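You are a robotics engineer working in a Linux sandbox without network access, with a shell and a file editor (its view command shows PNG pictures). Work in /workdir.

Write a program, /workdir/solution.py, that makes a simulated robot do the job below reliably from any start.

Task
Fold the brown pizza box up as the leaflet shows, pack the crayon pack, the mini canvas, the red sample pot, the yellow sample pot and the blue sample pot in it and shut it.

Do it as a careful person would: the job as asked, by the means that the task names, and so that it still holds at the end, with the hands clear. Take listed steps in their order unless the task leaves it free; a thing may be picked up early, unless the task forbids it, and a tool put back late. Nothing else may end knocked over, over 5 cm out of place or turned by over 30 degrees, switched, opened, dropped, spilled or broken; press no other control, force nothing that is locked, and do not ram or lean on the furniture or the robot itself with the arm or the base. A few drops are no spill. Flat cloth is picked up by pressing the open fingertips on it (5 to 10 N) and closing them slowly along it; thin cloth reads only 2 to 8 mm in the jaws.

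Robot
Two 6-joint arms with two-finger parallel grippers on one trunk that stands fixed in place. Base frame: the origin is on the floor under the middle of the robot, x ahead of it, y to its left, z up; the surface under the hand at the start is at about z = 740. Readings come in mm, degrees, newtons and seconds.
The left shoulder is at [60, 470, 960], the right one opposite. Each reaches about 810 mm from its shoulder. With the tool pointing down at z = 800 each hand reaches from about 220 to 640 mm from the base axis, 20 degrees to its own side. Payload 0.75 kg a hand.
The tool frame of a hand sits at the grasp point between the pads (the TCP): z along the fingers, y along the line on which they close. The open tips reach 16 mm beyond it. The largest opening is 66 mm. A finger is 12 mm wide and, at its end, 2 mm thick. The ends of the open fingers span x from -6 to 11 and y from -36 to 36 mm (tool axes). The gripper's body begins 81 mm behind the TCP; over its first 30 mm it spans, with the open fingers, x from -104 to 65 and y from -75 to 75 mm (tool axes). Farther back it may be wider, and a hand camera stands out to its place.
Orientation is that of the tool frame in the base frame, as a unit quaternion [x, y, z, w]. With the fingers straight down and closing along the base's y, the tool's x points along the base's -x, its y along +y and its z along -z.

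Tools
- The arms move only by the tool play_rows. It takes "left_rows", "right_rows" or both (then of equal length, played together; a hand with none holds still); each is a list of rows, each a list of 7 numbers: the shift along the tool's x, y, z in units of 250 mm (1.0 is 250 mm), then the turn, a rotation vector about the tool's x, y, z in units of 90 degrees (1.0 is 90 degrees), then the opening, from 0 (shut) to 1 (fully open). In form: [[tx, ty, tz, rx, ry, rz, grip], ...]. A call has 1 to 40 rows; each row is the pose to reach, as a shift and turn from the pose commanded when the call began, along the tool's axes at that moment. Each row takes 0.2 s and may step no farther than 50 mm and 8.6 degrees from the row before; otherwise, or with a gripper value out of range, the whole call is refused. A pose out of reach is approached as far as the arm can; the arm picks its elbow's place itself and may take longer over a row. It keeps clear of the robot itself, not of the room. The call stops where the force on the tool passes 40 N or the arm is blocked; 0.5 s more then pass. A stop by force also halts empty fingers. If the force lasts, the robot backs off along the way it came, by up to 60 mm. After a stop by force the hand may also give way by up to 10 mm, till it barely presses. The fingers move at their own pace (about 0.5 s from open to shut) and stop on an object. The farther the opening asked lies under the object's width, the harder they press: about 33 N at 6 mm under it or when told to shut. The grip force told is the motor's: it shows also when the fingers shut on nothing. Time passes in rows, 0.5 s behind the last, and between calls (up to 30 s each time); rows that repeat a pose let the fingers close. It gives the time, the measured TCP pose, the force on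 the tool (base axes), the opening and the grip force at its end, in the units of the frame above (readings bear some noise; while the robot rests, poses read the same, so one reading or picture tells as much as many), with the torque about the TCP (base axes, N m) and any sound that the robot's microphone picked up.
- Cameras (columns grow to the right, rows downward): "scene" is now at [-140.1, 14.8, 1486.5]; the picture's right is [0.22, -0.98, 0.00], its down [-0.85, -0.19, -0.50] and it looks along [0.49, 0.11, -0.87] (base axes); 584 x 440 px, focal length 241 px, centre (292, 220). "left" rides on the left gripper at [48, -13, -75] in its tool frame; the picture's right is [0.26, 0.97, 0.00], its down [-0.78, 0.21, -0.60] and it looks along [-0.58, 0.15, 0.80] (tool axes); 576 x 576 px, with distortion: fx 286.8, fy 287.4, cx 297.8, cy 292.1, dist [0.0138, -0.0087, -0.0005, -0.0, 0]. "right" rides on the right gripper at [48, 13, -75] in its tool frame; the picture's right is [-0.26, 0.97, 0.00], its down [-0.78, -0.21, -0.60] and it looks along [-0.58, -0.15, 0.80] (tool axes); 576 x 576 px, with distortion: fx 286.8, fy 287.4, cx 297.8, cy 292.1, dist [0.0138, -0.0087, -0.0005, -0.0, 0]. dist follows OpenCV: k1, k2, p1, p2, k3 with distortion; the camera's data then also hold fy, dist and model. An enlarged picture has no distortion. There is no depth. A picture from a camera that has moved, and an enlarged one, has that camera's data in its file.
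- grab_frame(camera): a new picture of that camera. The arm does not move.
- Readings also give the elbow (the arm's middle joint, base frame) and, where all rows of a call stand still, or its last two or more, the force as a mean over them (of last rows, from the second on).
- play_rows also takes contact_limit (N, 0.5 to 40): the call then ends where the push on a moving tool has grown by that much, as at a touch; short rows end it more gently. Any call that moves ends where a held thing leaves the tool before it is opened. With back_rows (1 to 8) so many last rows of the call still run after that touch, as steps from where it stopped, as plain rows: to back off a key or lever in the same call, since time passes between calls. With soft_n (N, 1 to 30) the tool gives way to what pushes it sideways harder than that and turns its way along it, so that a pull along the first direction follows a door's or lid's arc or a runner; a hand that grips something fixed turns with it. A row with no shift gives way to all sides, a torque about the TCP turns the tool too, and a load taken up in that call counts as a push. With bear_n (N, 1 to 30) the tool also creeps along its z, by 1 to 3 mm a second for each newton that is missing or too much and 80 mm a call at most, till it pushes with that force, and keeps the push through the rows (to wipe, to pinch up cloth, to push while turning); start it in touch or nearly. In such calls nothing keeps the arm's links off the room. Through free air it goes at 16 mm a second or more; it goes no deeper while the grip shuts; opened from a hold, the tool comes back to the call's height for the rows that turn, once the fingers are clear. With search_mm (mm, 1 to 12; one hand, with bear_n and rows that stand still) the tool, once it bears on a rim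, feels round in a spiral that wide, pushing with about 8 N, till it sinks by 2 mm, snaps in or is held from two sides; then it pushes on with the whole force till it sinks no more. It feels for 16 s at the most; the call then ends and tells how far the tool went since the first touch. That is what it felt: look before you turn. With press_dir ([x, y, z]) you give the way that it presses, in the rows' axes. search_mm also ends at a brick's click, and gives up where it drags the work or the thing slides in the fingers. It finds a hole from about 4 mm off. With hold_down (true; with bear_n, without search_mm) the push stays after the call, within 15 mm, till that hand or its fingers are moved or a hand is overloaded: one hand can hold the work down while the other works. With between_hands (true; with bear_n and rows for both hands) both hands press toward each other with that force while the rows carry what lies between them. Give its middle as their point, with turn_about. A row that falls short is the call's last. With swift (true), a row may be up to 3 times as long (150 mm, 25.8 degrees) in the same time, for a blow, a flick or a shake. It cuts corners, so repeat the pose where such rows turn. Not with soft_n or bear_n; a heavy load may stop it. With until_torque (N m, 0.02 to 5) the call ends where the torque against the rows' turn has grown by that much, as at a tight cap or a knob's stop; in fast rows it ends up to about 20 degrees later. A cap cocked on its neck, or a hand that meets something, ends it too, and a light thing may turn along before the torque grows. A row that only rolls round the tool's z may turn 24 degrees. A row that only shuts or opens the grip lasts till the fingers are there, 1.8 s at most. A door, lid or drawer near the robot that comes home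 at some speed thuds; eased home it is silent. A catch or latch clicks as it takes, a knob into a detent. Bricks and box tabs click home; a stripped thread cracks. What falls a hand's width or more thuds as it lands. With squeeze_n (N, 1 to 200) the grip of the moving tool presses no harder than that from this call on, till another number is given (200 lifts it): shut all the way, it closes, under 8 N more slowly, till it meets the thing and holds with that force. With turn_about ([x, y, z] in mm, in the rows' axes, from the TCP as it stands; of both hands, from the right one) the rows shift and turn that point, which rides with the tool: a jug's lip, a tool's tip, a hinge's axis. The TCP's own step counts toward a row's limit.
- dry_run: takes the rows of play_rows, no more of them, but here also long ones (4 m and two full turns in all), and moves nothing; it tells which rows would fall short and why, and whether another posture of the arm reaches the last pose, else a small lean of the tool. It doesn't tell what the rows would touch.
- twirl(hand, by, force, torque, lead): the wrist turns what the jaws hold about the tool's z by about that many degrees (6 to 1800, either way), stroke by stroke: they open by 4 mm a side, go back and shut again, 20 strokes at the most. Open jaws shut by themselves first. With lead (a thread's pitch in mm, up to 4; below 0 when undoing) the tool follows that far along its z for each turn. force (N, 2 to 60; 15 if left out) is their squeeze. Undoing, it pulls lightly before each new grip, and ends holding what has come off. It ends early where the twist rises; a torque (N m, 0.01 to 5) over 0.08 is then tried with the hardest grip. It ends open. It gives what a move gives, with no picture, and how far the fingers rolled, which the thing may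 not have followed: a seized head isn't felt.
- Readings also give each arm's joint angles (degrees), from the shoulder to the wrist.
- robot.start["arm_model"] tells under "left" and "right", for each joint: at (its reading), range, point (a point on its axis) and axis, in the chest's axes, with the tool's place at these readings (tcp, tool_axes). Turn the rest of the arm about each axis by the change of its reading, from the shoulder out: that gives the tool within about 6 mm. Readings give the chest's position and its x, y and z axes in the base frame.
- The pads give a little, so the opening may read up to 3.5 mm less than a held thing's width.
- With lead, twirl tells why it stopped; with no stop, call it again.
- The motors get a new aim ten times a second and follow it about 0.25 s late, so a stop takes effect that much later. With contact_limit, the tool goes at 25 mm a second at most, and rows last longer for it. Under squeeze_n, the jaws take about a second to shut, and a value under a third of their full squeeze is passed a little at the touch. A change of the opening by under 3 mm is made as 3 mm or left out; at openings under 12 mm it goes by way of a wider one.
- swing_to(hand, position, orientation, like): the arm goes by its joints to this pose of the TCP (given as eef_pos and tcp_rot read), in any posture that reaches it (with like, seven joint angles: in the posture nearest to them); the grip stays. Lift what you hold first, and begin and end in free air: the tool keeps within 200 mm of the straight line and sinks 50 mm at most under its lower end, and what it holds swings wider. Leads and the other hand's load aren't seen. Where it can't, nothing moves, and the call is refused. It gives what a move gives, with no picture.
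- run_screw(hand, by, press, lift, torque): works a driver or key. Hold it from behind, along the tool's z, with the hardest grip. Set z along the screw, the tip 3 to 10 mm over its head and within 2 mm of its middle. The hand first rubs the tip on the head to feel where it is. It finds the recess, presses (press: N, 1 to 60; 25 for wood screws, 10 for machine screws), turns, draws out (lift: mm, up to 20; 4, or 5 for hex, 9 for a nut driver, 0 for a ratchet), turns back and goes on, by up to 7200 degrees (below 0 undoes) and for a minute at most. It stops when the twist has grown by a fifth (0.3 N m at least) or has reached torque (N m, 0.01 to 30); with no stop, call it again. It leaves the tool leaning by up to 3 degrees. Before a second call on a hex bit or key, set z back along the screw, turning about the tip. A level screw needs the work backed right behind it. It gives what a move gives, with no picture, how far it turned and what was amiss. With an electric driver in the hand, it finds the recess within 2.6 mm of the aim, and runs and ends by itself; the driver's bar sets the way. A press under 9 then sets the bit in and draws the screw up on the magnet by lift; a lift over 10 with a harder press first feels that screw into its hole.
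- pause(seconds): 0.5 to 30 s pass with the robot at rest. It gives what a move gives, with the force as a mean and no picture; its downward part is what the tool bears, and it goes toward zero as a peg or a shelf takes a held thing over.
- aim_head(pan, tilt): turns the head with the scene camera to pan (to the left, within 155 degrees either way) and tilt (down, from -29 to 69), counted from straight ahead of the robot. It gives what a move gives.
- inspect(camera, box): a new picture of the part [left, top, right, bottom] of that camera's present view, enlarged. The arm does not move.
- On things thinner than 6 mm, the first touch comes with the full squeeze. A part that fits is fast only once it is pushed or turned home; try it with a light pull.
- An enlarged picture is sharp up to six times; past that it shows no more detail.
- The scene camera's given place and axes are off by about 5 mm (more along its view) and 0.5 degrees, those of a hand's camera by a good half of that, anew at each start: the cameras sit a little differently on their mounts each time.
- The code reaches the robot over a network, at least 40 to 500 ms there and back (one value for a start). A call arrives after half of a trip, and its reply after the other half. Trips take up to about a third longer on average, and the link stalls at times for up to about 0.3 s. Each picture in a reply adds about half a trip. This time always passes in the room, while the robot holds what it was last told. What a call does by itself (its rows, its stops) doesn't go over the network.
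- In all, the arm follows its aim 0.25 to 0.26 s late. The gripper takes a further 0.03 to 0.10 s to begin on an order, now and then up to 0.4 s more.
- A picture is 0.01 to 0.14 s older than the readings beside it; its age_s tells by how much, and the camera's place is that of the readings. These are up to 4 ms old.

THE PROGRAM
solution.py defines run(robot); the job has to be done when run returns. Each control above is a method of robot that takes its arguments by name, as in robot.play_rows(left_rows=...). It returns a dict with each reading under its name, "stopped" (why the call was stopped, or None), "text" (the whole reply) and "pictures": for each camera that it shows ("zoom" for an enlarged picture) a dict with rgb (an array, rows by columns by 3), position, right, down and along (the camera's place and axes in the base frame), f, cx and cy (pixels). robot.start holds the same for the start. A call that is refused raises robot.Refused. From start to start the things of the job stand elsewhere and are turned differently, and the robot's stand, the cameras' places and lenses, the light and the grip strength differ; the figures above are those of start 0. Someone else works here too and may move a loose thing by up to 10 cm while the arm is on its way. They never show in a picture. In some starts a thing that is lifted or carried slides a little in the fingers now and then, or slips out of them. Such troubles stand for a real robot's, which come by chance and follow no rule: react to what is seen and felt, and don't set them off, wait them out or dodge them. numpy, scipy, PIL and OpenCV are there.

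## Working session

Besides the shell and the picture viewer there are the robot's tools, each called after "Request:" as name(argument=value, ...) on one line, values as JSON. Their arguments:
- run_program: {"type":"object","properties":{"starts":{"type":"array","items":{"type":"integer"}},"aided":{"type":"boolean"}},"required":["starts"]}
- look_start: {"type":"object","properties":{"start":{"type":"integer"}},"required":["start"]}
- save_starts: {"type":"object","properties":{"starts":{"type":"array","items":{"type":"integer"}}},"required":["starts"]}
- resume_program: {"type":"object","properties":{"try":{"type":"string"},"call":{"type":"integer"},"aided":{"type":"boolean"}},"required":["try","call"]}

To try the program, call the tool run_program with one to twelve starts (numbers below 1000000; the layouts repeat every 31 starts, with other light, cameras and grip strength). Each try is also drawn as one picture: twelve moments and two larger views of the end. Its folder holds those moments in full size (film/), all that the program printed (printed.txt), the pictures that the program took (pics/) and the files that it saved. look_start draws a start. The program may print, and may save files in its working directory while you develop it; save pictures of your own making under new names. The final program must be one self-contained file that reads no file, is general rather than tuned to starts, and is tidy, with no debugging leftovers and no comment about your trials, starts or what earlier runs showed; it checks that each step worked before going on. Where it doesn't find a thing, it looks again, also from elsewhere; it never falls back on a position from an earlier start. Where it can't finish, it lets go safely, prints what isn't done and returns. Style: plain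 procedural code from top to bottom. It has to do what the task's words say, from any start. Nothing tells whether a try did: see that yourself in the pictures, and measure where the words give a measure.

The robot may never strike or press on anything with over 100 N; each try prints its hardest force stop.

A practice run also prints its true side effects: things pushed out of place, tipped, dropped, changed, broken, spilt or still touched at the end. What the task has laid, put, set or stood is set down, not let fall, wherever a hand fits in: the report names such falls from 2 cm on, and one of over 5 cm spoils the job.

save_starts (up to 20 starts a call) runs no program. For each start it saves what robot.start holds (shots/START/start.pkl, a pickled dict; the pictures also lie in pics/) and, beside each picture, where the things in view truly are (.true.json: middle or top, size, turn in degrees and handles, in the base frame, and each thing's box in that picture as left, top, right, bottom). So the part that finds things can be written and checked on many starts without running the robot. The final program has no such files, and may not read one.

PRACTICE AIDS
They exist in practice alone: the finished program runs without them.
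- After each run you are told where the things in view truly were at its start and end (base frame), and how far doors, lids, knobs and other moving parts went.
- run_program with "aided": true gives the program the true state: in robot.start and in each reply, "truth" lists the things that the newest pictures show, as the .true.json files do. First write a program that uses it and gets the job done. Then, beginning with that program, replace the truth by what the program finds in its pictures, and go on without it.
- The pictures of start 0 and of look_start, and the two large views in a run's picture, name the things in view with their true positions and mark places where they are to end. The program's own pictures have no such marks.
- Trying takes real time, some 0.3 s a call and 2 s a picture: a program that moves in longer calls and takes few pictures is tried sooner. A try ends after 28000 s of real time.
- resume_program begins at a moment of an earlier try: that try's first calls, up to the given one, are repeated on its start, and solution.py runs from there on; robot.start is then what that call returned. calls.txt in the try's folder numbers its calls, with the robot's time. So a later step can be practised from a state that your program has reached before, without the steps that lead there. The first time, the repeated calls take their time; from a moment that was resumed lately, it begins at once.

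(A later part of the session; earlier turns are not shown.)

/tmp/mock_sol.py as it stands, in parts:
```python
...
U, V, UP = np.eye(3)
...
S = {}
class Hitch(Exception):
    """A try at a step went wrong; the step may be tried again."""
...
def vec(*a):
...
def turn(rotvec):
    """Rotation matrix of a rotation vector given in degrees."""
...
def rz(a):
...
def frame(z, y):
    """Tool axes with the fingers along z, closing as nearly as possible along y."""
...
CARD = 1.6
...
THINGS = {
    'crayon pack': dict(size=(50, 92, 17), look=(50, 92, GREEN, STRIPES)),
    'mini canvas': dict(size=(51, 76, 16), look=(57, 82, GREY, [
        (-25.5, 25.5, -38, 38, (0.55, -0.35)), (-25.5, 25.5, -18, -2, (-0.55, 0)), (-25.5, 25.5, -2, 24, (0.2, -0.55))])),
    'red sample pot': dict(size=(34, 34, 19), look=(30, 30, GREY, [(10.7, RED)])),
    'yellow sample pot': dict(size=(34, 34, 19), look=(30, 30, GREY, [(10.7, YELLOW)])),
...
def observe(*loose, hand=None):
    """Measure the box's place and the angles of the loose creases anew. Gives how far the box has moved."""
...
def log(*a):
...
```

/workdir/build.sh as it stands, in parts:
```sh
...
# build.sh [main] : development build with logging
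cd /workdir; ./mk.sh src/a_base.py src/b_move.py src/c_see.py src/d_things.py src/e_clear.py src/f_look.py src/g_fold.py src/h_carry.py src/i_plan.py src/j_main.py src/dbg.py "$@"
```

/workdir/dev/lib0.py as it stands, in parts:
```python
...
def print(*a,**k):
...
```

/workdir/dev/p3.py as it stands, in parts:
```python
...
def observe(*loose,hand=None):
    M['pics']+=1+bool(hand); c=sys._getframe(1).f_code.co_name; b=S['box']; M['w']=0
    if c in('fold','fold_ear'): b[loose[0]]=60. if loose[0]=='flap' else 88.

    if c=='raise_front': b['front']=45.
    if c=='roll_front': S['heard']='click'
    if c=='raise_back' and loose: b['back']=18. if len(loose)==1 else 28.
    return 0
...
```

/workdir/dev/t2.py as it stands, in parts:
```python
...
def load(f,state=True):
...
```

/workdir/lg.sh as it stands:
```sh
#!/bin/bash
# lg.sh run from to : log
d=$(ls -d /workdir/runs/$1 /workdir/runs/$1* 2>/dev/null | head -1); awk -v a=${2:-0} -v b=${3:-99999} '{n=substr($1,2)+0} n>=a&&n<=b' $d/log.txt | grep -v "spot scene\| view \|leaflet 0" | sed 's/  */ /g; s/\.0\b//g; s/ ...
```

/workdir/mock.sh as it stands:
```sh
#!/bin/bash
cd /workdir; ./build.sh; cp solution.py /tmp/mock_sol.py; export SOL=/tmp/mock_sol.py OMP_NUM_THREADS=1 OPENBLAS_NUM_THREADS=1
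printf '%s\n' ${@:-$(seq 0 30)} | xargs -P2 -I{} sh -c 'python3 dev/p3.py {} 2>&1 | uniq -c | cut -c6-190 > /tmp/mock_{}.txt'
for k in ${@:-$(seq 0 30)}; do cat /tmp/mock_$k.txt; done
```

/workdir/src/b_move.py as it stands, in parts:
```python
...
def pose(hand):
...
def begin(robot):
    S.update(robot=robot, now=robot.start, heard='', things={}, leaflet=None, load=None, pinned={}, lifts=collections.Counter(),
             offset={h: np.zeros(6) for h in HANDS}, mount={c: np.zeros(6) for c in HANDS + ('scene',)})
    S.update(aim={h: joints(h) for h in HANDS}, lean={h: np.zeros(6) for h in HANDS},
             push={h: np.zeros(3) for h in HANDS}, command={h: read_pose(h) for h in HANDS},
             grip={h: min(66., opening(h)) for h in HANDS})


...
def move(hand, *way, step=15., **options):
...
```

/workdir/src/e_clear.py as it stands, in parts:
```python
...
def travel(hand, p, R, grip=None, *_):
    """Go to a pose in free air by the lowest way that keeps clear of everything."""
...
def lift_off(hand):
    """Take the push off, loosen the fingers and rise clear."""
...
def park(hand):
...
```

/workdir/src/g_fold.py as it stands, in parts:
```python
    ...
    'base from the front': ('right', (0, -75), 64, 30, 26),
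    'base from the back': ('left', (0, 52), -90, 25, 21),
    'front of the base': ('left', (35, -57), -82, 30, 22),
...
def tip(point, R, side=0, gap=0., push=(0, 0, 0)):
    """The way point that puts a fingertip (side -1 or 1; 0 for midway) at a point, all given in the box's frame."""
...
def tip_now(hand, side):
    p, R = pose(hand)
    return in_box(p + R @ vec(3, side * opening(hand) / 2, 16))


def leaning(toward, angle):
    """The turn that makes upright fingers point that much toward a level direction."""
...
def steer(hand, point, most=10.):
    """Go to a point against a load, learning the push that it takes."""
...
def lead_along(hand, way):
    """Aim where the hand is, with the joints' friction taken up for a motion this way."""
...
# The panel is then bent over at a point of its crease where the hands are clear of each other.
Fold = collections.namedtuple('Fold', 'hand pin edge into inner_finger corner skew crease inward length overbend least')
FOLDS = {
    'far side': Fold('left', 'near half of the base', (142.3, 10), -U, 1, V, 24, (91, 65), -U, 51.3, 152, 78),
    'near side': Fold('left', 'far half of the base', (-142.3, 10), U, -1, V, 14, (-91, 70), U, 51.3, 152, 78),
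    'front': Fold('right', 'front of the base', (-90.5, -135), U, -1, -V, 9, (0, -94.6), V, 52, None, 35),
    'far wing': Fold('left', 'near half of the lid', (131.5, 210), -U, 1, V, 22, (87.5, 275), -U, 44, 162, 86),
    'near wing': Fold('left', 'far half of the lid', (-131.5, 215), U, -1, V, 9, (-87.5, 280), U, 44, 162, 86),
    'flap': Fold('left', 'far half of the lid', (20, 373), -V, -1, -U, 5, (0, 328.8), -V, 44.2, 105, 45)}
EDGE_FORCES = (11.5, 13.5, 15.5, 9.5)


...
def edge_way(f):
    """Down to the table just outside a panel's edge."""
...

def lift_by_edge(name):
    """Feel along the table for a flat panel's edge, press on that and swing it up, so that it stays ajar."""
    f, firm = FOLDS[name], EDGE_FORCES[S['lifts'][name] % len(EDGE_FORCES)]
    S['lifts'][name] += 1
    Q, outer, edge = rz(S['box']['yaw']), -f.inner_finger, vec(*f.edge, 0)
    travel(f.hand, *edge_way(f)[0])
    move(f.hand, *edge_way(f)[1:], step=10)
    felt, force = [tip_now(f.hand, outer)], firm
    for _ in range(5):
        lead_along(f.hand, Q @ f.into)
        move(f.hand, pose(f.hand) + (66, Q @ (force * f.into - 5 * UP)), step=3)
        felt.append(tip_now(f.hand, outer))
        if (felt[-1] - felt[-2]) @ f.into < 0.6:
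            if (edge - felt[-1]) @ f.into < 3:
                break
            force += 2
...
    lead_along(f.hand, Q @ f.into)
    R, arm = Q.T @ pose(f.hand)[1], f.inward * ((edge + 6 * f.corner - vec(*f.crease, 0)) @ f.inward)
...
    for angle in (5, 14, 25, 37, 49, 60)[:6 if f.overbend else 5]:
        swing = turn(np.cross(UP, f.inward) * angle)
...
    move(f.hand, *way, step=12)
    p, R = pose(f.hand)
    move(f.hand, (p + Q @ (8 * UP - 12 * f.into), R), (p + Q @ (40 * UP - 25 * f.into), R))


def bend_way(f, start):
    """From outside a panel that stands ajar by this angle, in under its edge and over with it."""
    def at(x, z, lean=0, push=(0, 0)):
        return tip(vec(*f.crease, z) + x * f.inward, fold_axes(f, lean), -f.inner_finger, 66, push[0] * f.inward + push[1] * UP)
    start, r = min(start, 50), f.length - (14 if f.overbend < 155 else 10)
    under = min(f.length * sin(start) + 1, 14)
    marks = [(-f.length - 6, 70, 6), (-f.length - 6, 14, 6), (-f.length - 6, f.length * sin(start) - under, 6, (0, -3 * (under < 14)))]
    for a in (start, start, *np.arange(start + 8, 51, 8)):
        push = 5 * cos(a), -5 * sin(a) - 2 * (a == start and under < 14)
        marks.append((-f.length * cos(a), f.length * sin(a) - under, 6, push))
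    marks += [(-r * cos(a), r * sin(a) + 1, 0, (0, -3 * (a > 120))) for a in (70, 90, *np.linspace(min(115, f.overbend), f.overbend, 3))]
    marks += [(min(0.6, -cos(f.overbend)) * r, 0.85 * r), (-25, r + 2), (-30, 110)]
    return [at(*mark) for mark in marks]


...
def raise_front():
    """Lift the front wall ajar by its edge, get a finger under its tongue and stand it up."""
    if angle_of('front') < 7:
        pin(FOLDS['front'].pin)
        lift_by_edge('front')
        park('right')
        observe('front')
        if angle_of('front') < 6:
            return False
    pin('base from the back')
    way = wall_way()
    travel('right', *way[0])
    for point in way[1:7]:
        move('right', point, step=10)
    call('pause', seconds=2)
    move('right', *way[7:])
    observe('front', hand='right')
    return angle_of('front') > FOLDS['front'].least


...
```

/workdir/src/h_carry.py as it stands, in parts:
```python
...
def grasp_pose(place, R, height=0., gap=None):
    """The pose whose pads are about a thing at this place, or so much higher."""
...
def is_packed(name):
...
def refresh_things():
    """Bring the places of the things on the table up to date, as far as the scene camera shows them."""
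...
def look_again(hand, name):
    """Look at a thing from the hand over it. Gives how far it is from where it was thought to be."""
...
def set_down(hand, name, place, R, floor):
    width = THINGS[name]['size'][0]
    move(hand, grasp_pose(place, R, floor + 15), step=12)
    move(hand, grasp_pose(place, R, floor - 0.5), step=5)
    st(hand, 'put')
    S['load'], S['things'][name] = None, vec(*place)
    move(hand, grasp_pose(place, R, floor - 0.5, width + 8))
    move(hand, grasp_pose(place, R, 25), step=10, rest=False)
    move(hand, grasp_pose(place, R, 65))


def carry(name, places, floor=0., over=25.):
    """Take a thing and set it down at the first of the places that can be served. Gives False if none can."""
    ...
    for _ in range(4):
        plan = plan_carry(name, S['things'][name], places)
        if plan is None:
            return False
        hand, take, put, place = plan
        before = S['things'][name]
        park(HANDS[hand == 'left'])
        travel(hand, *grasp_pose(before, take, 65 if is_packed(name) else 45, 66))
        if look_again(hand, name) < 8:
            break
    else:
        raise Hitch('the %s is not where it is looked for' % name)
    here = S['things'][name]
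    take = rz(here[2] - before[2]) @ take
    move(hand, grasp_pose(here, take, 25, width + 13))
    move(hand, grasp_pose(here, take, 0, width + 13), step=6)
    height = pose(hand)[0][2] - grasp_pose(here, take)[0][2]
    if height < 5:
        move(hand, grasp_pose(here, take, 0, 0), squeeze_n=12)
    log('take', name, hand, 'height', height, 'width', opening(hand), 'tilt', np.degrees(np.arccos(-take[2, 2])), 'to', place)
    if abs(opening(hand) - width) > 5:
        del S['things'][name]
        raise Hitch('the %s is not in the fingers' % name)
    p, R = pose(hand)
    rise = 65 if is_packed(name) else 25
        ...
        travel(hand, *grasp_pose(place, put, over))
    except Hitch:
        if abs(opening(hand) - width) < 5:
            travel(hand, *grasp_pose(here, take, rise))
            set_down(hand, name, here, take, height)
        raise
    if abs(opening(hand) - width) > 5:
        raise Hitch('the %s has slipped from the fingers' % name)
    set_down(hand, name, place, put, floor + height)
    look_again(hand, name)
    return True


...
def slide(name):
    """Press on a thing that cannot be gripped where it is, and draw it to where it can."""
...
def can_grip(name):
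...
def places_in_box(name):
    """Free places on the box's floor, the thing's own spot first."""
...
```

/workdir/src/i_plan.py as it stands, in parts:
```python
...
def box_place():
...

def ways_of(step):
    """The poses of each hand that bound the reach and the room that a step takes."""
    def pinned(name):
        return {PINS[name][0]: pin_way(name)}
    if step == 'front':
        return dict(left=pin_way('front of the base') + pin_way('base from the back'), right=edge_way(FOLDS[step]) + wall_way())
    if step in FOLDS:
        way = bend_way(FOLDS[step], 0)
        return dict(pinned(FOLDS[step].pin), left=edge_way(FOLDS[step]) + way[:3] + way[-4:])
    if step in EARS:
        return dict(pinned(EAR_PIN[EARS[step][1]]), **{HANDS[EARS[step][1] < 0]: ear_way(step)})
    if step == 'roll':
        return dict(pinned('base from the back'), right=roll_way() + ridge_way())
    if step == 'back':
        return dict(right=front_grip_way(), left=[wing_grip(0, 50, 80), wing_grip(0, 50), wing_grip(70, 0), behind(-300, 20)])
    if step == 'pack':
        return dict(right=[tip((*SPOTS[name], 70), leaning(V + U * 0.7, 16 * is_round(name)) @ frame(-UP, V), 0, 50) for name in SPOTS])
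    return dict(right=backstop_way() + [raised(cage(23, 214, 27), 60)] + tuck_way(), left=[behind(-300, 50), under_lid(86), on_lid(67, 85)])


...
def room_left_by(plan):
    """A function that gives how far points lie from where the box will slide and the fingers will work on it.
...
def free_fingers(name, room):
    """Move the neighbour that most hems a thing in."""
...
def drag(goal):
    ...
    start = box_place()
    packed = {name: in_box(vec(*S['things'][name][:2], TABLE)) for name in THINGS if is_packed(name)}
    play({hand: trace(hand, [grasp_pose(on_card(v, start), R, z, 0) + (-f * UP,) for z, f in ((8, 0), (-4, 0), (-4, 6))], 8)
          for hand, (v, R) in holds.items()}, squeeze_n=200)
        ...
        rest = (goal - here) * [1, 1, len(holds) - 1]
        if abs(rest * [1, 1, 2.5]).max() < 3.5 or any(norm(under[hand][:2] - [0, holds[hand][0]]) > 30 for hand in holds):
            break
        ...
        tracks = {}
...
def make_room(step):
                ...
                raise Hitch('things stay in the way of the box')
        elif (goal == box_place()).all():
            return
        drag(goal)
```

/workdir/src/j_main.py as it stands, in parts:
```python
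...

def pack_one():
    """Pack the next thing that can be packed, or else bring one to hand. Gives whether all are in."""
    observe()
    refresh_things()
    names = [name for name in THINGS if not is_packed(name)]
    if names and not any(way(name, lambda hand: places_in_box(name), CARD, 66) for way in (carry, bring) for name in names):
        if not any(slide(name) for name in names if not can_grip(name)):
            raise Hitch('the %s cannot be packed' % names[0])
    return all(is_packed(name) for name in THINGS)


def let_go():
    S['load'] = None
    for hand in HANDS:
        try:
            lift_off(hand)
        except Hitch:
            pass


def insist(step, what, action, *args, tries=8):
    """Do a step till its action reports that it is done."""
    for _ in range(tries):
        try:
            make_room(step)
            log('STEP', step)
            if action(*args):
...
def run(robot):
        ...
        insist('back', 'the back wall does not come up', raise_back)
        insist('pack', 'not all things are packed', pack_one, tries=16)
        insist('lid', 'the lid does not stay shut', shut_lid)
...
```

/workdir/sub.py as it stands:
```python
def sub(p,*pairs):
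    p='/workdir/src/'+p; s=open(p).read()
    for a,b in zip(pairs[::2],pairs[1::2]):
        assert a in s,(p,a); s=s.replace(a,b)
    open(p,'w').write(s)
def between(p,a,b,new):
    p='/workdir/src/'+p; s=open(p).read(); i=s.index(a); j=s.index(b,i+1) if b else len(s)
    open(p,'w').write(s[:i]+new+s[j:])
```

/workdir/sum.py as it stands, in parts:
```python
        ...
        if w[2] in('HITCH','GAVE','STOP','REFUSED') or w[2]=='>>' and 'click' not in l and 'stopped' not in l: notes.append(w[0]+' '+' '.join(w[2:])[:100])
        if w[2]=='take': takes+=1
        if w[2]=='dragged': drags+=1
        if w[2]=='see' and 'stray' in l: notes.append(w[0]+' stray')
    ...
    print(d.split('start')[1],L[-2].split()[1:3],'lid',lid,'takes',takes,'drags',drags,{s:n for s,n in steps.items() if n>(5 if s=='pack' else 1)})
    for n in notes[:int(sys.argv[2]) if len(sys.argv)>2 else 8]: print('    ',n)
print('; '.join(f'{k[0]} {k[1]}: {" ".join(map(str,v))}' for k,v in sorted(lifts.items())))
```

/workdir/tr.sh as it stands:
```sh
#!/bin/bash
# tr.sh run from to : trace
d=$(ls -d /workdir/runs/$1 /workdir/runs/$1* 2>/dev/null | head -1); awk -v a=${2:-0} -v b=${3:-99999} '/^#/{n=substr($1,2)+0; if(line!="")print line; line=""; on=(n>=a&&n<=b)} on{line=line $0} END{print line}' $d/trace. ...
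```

```bash
cd /workdir && cat > dev/q5.py <<'E'
import sys,glob,pickle,re,numpy as np
for d in sorted(glob.glob(f'/workdir/runs/{sys.argv[1]}*')):
    takes=[(int(l.split()[0][1:]),l) for l in open(d+'/log.txt') if ' take ' in l]
    last={}; out=[]; errs=[]
    for f in sorted(glob.glob(d+'/v0*.pkl')):
        D=pickle.load(open(f,'rb')); n=int(f.split('/v')[-1][:4]); T=D.get('truth') or {}
        for name,t in T.items():
            if name.startswith('box') and name!='box leaflet' or 'centre' not in t: continue
            c=np.array(t['centre'])
            if name in last and np.linalg.norm(c-last[name][1])>4:
                tk=[l for m,l in takes if name in l and last[name][0]-2<=m<=n]
                if tk:
                    to=np.array([float(a) for a in re.search(r'to \[(\S+) (\S+)',tk[-1]).groups()]); errs.append(round(float(np.linalg.norm(to-c[:2]))))
                elif not (abs(c[2]-750.5)<1.2 and abs(c[0]-380)<130 and n>400 and np.linalg.norm(c-last[name][1])<12): out.append(f"{name[:6]} #{last[name][0]}-{n} {np.round(c-last[name][1])}")
            if t.get('tilt',0)>8: out.append(f"{name[:6]} #{n} tilt {t['tilt']}")
            last[name]=n,c
    print(d[14:],'put errs',errs,*out[:8],sep=' | ')
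E
python3 dev/q5.py 085;  python3 dev/q5.py 084_start[489]; python3 dev/q5.py 084_start13; ./tr.sh 085_start42 380 398 | cut -c1-190
```

```text
085_start31 | put errs | [3, 4, 2, 6, 3, 4, 3, 5, 5]
085_start33 | put errs | [3, 5, 4, 4, 5, 2, 3, 3] | mini c #300-306 [44. -9.  0.] | mini c #306-308 [20. -4.  0.]
085_start36 | put errs | [2, 3, 2, 2, 2, 4] | mini c #496-499 [-67.  24.   0.] | mini c #499-502 [-6.  2.  0.] | crayon #554-558 [-72. -70.   0.] | mini c #590-594 [75.  1.  0.]
085_start39 | put errs | [3, 4, 4, 6, 3, 6, 6]
085_start40 | put errs | [3, 5, 4, 4, 3, 5, 5, 5, 6, 6] | mini c #241-246 [-44. -28.   0.]
085_start42 | put errs | [5, 5, 7, 5, 3, 5, 5, 2, 2] | crayon #571-575 [-38. -41.   0.]
085_start53 | put errs | [4, 5, 4, 4, 3, 4, 6, 6] | red sa #566-570 [-47.   0.   0.]
085_start57 | put errs | [2, 1, 1, 4, 4, 2, 4]
084_start4 | put errs | [4, 3, 6, 3, 3]
084_start8 | put errs | [4, 1]
084_start9 | put errs | [4, 8, 8, 7]
084_start13 | put errs | [4, 5, 5, 3, 4, 4, 5] | mini c #279-283 [43.  3.  0.]
#380 travel r tip [-125.8 -389.5 234.9] err [0 -0 0.9] F [0.5 -0.1 0.5] g 65.9
#381 travel r tip [1.7 -13 72.5] err [-0.1 -0.3 2.5] F [-1.6 -3 0] g 0
#382 travel l tip [-3.9 116.7 75] err [-0.9 0.4 3.3] F [-0.5 1 0.2] g 0
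#384 drag {x=361} r tip [0.6 -13.7 1.4] err [-1.2 -1.1 0.4] F [0.2 -0.4 8.3] g 0 l tip [-4.4 117.7 4.9] err [-1.5 1.4 2.3] F [-1.5 1.1 7.9] g 0
#385 drag {x=373 y=-43 yaw=6} r tip [7.4 -15.9 1.5] err [3.5 -3.4 0] F [-0.6 -1.5 2.1] g 0 l tip [16.9 117.7 5] err [-5.5 0.6 -0.3] F [-5.7 0.3 7.7] g 0
#387 drag {x=375 yaw=4} r tip [-11.4 -15.5 1.2] err [2.2 -3.1 -0.2] F [2.5 -4.3 6.6] g 0 l tip [6.1 117.2 4.8] err [-7 -1.2 -0.6] F [-4.9 0.9 11.6] g 0
#389 drag {x=376 y=-44} r tip [-20.4 -14.4 1.3] err [2.3 -3.3 -0.1] F [4.2 -2.4 6.6] g 0 l tip [2.6 117.6 5.1] err [-6.9 -0.9 -0.2] F [-9.8 1.7 8.3] g 0
#390 insp observe {yaw=3}
#391 drag {x=375 y=-43} r tip [-27.9 -12 1.2] err [2.2 -2.5 -0.3] F [4.3 -1.1 5.2] g 0 l tip [3 117.8 4.9] err [-5.3 -0.8 -0.5] F [-4.5 -1.1 6.9] g 0
#393 drag {y=-44 yaw=2} r tip [-28.7 -12.4 1.3] err [7.5 -5.1 -0.1] F [8.9 -0.4 6.2] g 0 l tip [3.2 117.6 5] err [-5 -0.7 -0.4] F [-5.7 0.9 10] g 0
#395 drag r tip [-28.3 -12.4 1.3] err [8 -5.2 -0.1] F [10.9 0.8 6.8] g 0 l tip [3.8 117.8 5.1] err [-5.1 -0.7 -0.3] F [-6.3 0.7 8.3] g 0
#397 drag {x=374} r tip [-28.8 -12.3 1.2] err [7.7 -5.3 -0.2] F [9.5 -0.5 6.6] g 0 l tip [4.2 118.1 5.1] err [-5.3 -0.7 -0.3] F [-7.5 0.9 7.5] g 0
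```

```bash
cd /workdir && for k in 085_start33 085_start36 085_start40 085_start42 085_start53 084_start13; do echo $k $(grep -o "^#[0-9]* play slide" runs/$k/trace.txt | cut -d' ' -f1); done; ./tr.sh 085_start36 494 503 | cut -c1-130;  W=150 X="plan\|travel\|pin " ./lg.sh 085_start36 494 504
```

```text
085_start33
085_start36 #555 #556 #557 #591 #592 #593
085_start40
085_start42 #572 #573 #574
085_start53 #567 #568 #569
084_start13 #280 #281 #282
#497 travel l tip [-113.3 594.4 235.9] err [-0.5 -0.1 1.9] F [1.8 1 0.4] g 66.1
#498 travel r tip [-64.5 -178.8 50.7] err [0.2 -0.9 0.7] F [-0.2 -1.8 -0.2] g 66.1
#500 lift_off r tip [-64.5 -178.9 131.4] err [-0 -0.1 0.7] F [0.2 0.8 0] g 66.1
#501 travel r tip [118 -161.9 52.5] err [-0.8 -1.6 2.5] F [-2.3 -1.7 -0.1] g 66.1
#503 carry r tip [117.9 -161.8 29.4] err [-0.9 -1.4 -0.6] F [-2.2 -1.6 -1.2] g 46.9

#494 1128s STEP pack
#495 1128s see [364.8 -40.5 -3.6] 0.9 [-1.2 0.5 0.4]
#499 1142s spot right mini canvas 0.51 [255.9 -215.2] 311.8
#499 1142s spot right mini canvas 0.79 [238.7 -199.2] 319.3
#502 1149s spot right red sample pot 0.84 [470.6 -209.6] 0
```

```bash
cd /workdir && python3 - <<'E'
exec(open('/workdir/sub.py').read())
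sub('i_plan.py','''def ways_of(step):''','''def is_at(place):
    return abs((place - box_place()) * [1, 1, 2.5]).max() < 3.5


def ways_of(step):''','''        if abs(rest * [1, 1, 2.5]).max() < 3.5 or any(''','''        if is_at(here + rest) or any(''','''        elif (goal == box_place()).all():
''','''        elif is_at(goal):
''')
sub('b_move.py',"lifts=collections.Counter(),","firm={}, stowed=set(),")
sub('g_fold.py',"EDGE_FORCES = (11.5, 13.5, 15.5, 9.5)\n","","'left', (0, 52), -90, 25, 21)","'left', (0, 52), -90, 25, 19)",
"corner skew crease inward","corner skew firm crease inward",
"1, V, 24, (91, 65)","1, V, 24, 12, (91, 65)","-1, V, 14, (-91, 70)","-1, V, 14, 12.5, (-91, 70)","-1, -V, 9, (0, -94.6)","-1, -V, 9, 11, (0, -94.6)",
"1, V, 22, (87.5, 275)","1, V, 22, 11.5, (87.5, 275)","-1, V, 9, (-87.5, 280)","-1, V, 9, 13, (-87.5, 280)","-1, -U, 5, (0, 328.8)","-1, -U, 5, 11.5, (0, 328.8)")
between('g_fold.py','def lift_by_edge(','def bend_way','''def lift_by_edge(name):
    """Feel along the table for a flat panel's edge, press on that and swing it up, so that it stays ajar.
    A next try will press less firmly if the box has given way, and more firmly if it has not."""
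    f, Q = FOLDS[name], rz(S['box']['yaw'])
    firm, outer, edge = S['firm'].get(name, f.firm), -f.inner_finger, vec(*f.edge, 0)
    travel(f.hand, *edge_way(f)[0])
    move(f.hand, *edge_way(f)[1:], step=10)
    felt, force = [tip_now(f.hand, outer)], firm
    while len(felt) < 6 and (felt[-1] - edge) @ f.into < 5:
        lead_along(f.hand, Q @ f.into)
        move(f.hand, pose(f.hand) + (66, Q @ (force * f.into - 5 * UP)), step=3)
        felt.append(tip_now(f.hand, outer))
        if (felt[-1] - felt[-2]) @ f.into < 0.6:
            if (edge - felt[-1]) @ f.into < 3:
                break
            force += 2
    log('feel', firm, *[vec((p - edge) @ f.into, p[2]).round(1) for p in felt])
    lead_along(f.hand, Q @ f.into)
    R, arm = Q.T @ pose(f.hand)[1], f.inward * ((edge + 6 * f.corner - vec(*f.crease, 0)) @ f.inward)
    way = [tip(felt[-1], R, outer, 66, firm * f.into - 6 * UP)] * 2
    for angle in (5, 14, 25, 37, 49, 60)[:6 if f.overbend else 5]:
        swing = turn(np.cross(UP, f.inward) * angle)
        way.append(tip(felt[-1] - arm + swing @ arm, R, outer, 66, swing @ (firm * f.into + 1.5 * UP)))
    move(f.hand, *way, step=12)
    p, R = pose(f.hand)
    move(f.hand, (p + Q @ (8 * UP - 12 * f.into), R), (p + Q @ (40 * UP - 25 * f.into), R))
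    if name == 'front':
        park(f.hand)
    gave_way = observe(name, hand=f.hand) > 6
    S['firm'][name] = max(8, firm - 2.5) if gave_way else firm + 2 if firm < 16 else 10


''')
sub('g_fold.py',"        lift_by_edge(name)\n        observe(name, hand=f.hand)\n","        lift_by_edge(name)\n","        park('right')\n        observe('front')\n","")
sub('h_carry.py','''    move(hand, grasp_pose(here, take, 0, width + 13), step=6)
''','''    steer(hand, grasp_pose(here, take, 0, width + 13) + (np.zeros(3),), 4)
''','''    move(hand, grasp_pose(place, R, floor - 0.5), step=5)
''','''    move(hand, grasp_pose(place, R, floor - 0.5) + (-UP,), step=5)
''','''    set_down(hand, name, place, put, floor + height)
''','''    set_down(hand, name, place, put, floor + height)
    S['stowed'].add(name)
''','''    p, R = pose(hand)
    rise = 65''','''    S['stowed'].discard(name)
    p, R = pose(hand)
    rise = 65''')
between('j_main.py','def pack_one(','def let_go','''def pack_one():
    """Pack the next thing that can be packed, or else bring one to hand. What has fallen into the box is set down
    anew, if the fingers can get at it. Gives whether all are seen to be in."""
    def places(name):
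        return lambda hand: places_in_box(name)
    observe()
    refresh_things()
    for name in THINGS:
        if is_packed(name) and name not in S['stowed']:
            if not carry(name, places(name), CARD, 66):
                S['stowed'].add(name)
            return False
    names = [name for name in THINGS if not is_packed(name)]
    if names:
        if not (any(way(name, places(name), CARD, 66) for way in (carry, bring) for name in names)
                or any(slide(name) for name in names if not can_grip(name))
                or any(free_fingers(name, room_left_by([('lid', box_place())])) for name in names)):
            raise Hitch('the %s cannot be packed' % names[0])
        return False
    park('left')
    lift_off('right')
    travel('right', *tip((0, -25, 140), leaning(V, 10) @ frame(-UP, -U), 0, 66))
    return all(look_again('right', name) < 99 and is_packed(name) for name in THINGS)


''')
sub('j_main.py','tries=16','tries=24')
E
./mock.sh 0 5 11 28
```

```text
 1 GAVE UP the far side does not stand
 1 Not done: the far side does not stand
 1 0 cpu 9 min 5.9 drags 1 takes 4 {}
 1 GAVE UP the far side does not stand
 1 Not done: the far side does not stand
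 1 5 cpu 6 min 3.8 drags 0 takes 1 {}
 1 GAVE UP the far side does not stand
 1 Not done: the far side does not stand
 1 11 cpu 7 min 3.8 drags 0 takes 1 {}
 1 GAVE UP the far side does not stand
 1 Not done: the far side does not stand
 1 28 cpu 11 min 8.2 drags 3 takes 6 {}
```

```bash
cd /workdir && python3 - <<'E'
exec(open('/workdir/sub.py').read())
between('j_main.py',"    names = [name for name in THINGS if not is_packed(name)]\n    if names:",'def let_go','''    names = [name for name in THINGS if not is_packed(name)]
    if names and not (any(way(name, places(name), CARD, 66) for way in (carry, bring) for name in names)
                      or any(slide(name) for name in names if not can_grip(name))
                      or any(free_fingers(name, room_left_by([('lid', box_place())])) for name in names)):
        raise Hitch('the %s cannot be packed' % names[0])
    return not names


''')
sub('j_main.py','Gives whether all are seen to be in.','Gives whether all were in.')
sub('h_carry.py',"                if look_again(hand, name) < 8:\n                    here, push","                log('slide', name, hand, here, shift)\n                if look_again(hand, name) < 8:\n                    here, push")
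s=open('/workdir/dev/p3.py').read().replace("    if c=='raise_front'","    if c=='lift_by_edge': b[loose[0]]=15.\n    if c=='raise_front'"); open('/workdir/dev/p3.py','w').write(s)
s=open('/workdir/sum.py').read().replace("if w[2]=='take': takes+=1","if w[2]=='take': takes+=1\n        if w[2]=='slide': notes.append(w[0]+' '+' '.join(w[2:])[:70])").replace("    for n in notes","""    T=pickle.load(open(sorted(glob.glob(d+'/v0*.pkl'))[-1],'rb')).get('all') or {}
    odd={k[4:]:t['now'] for k,t in T.items() if 'now' in t and abs(t['now']-90)>4.5}
    if odd: print('     odd',odd)
    for n in notes"""); open('/workdir/sum.py','w').write(s)
E
./mock.sh 0 5 11 28; python3 sum.py 085 0 | grep odd
```

```text
 1 0 cpu 14 min 19.5 drags 2 takes 9 {}
 1 5 cpu 13 min 18.6 drags 2 takes 6 {}
 1 11 cpu 14 min 20.0 drags 3 takes 8 {}
 1 28 cpu 20 min 24.2 drags 7 takes 12 {}
     odd {'right lid wing': 97.6}
     odd {'right lid wing': 97.4}
     odd {'right lid wing': 95.2}
     odd {'right lid wing': 97.1}
     odd {'right lid wing': 97.5}
     odd {'right lid wing': 97.7}
     odd {'right lid wing': 94.8}
     odd {'right lid wing': 96.4}
```

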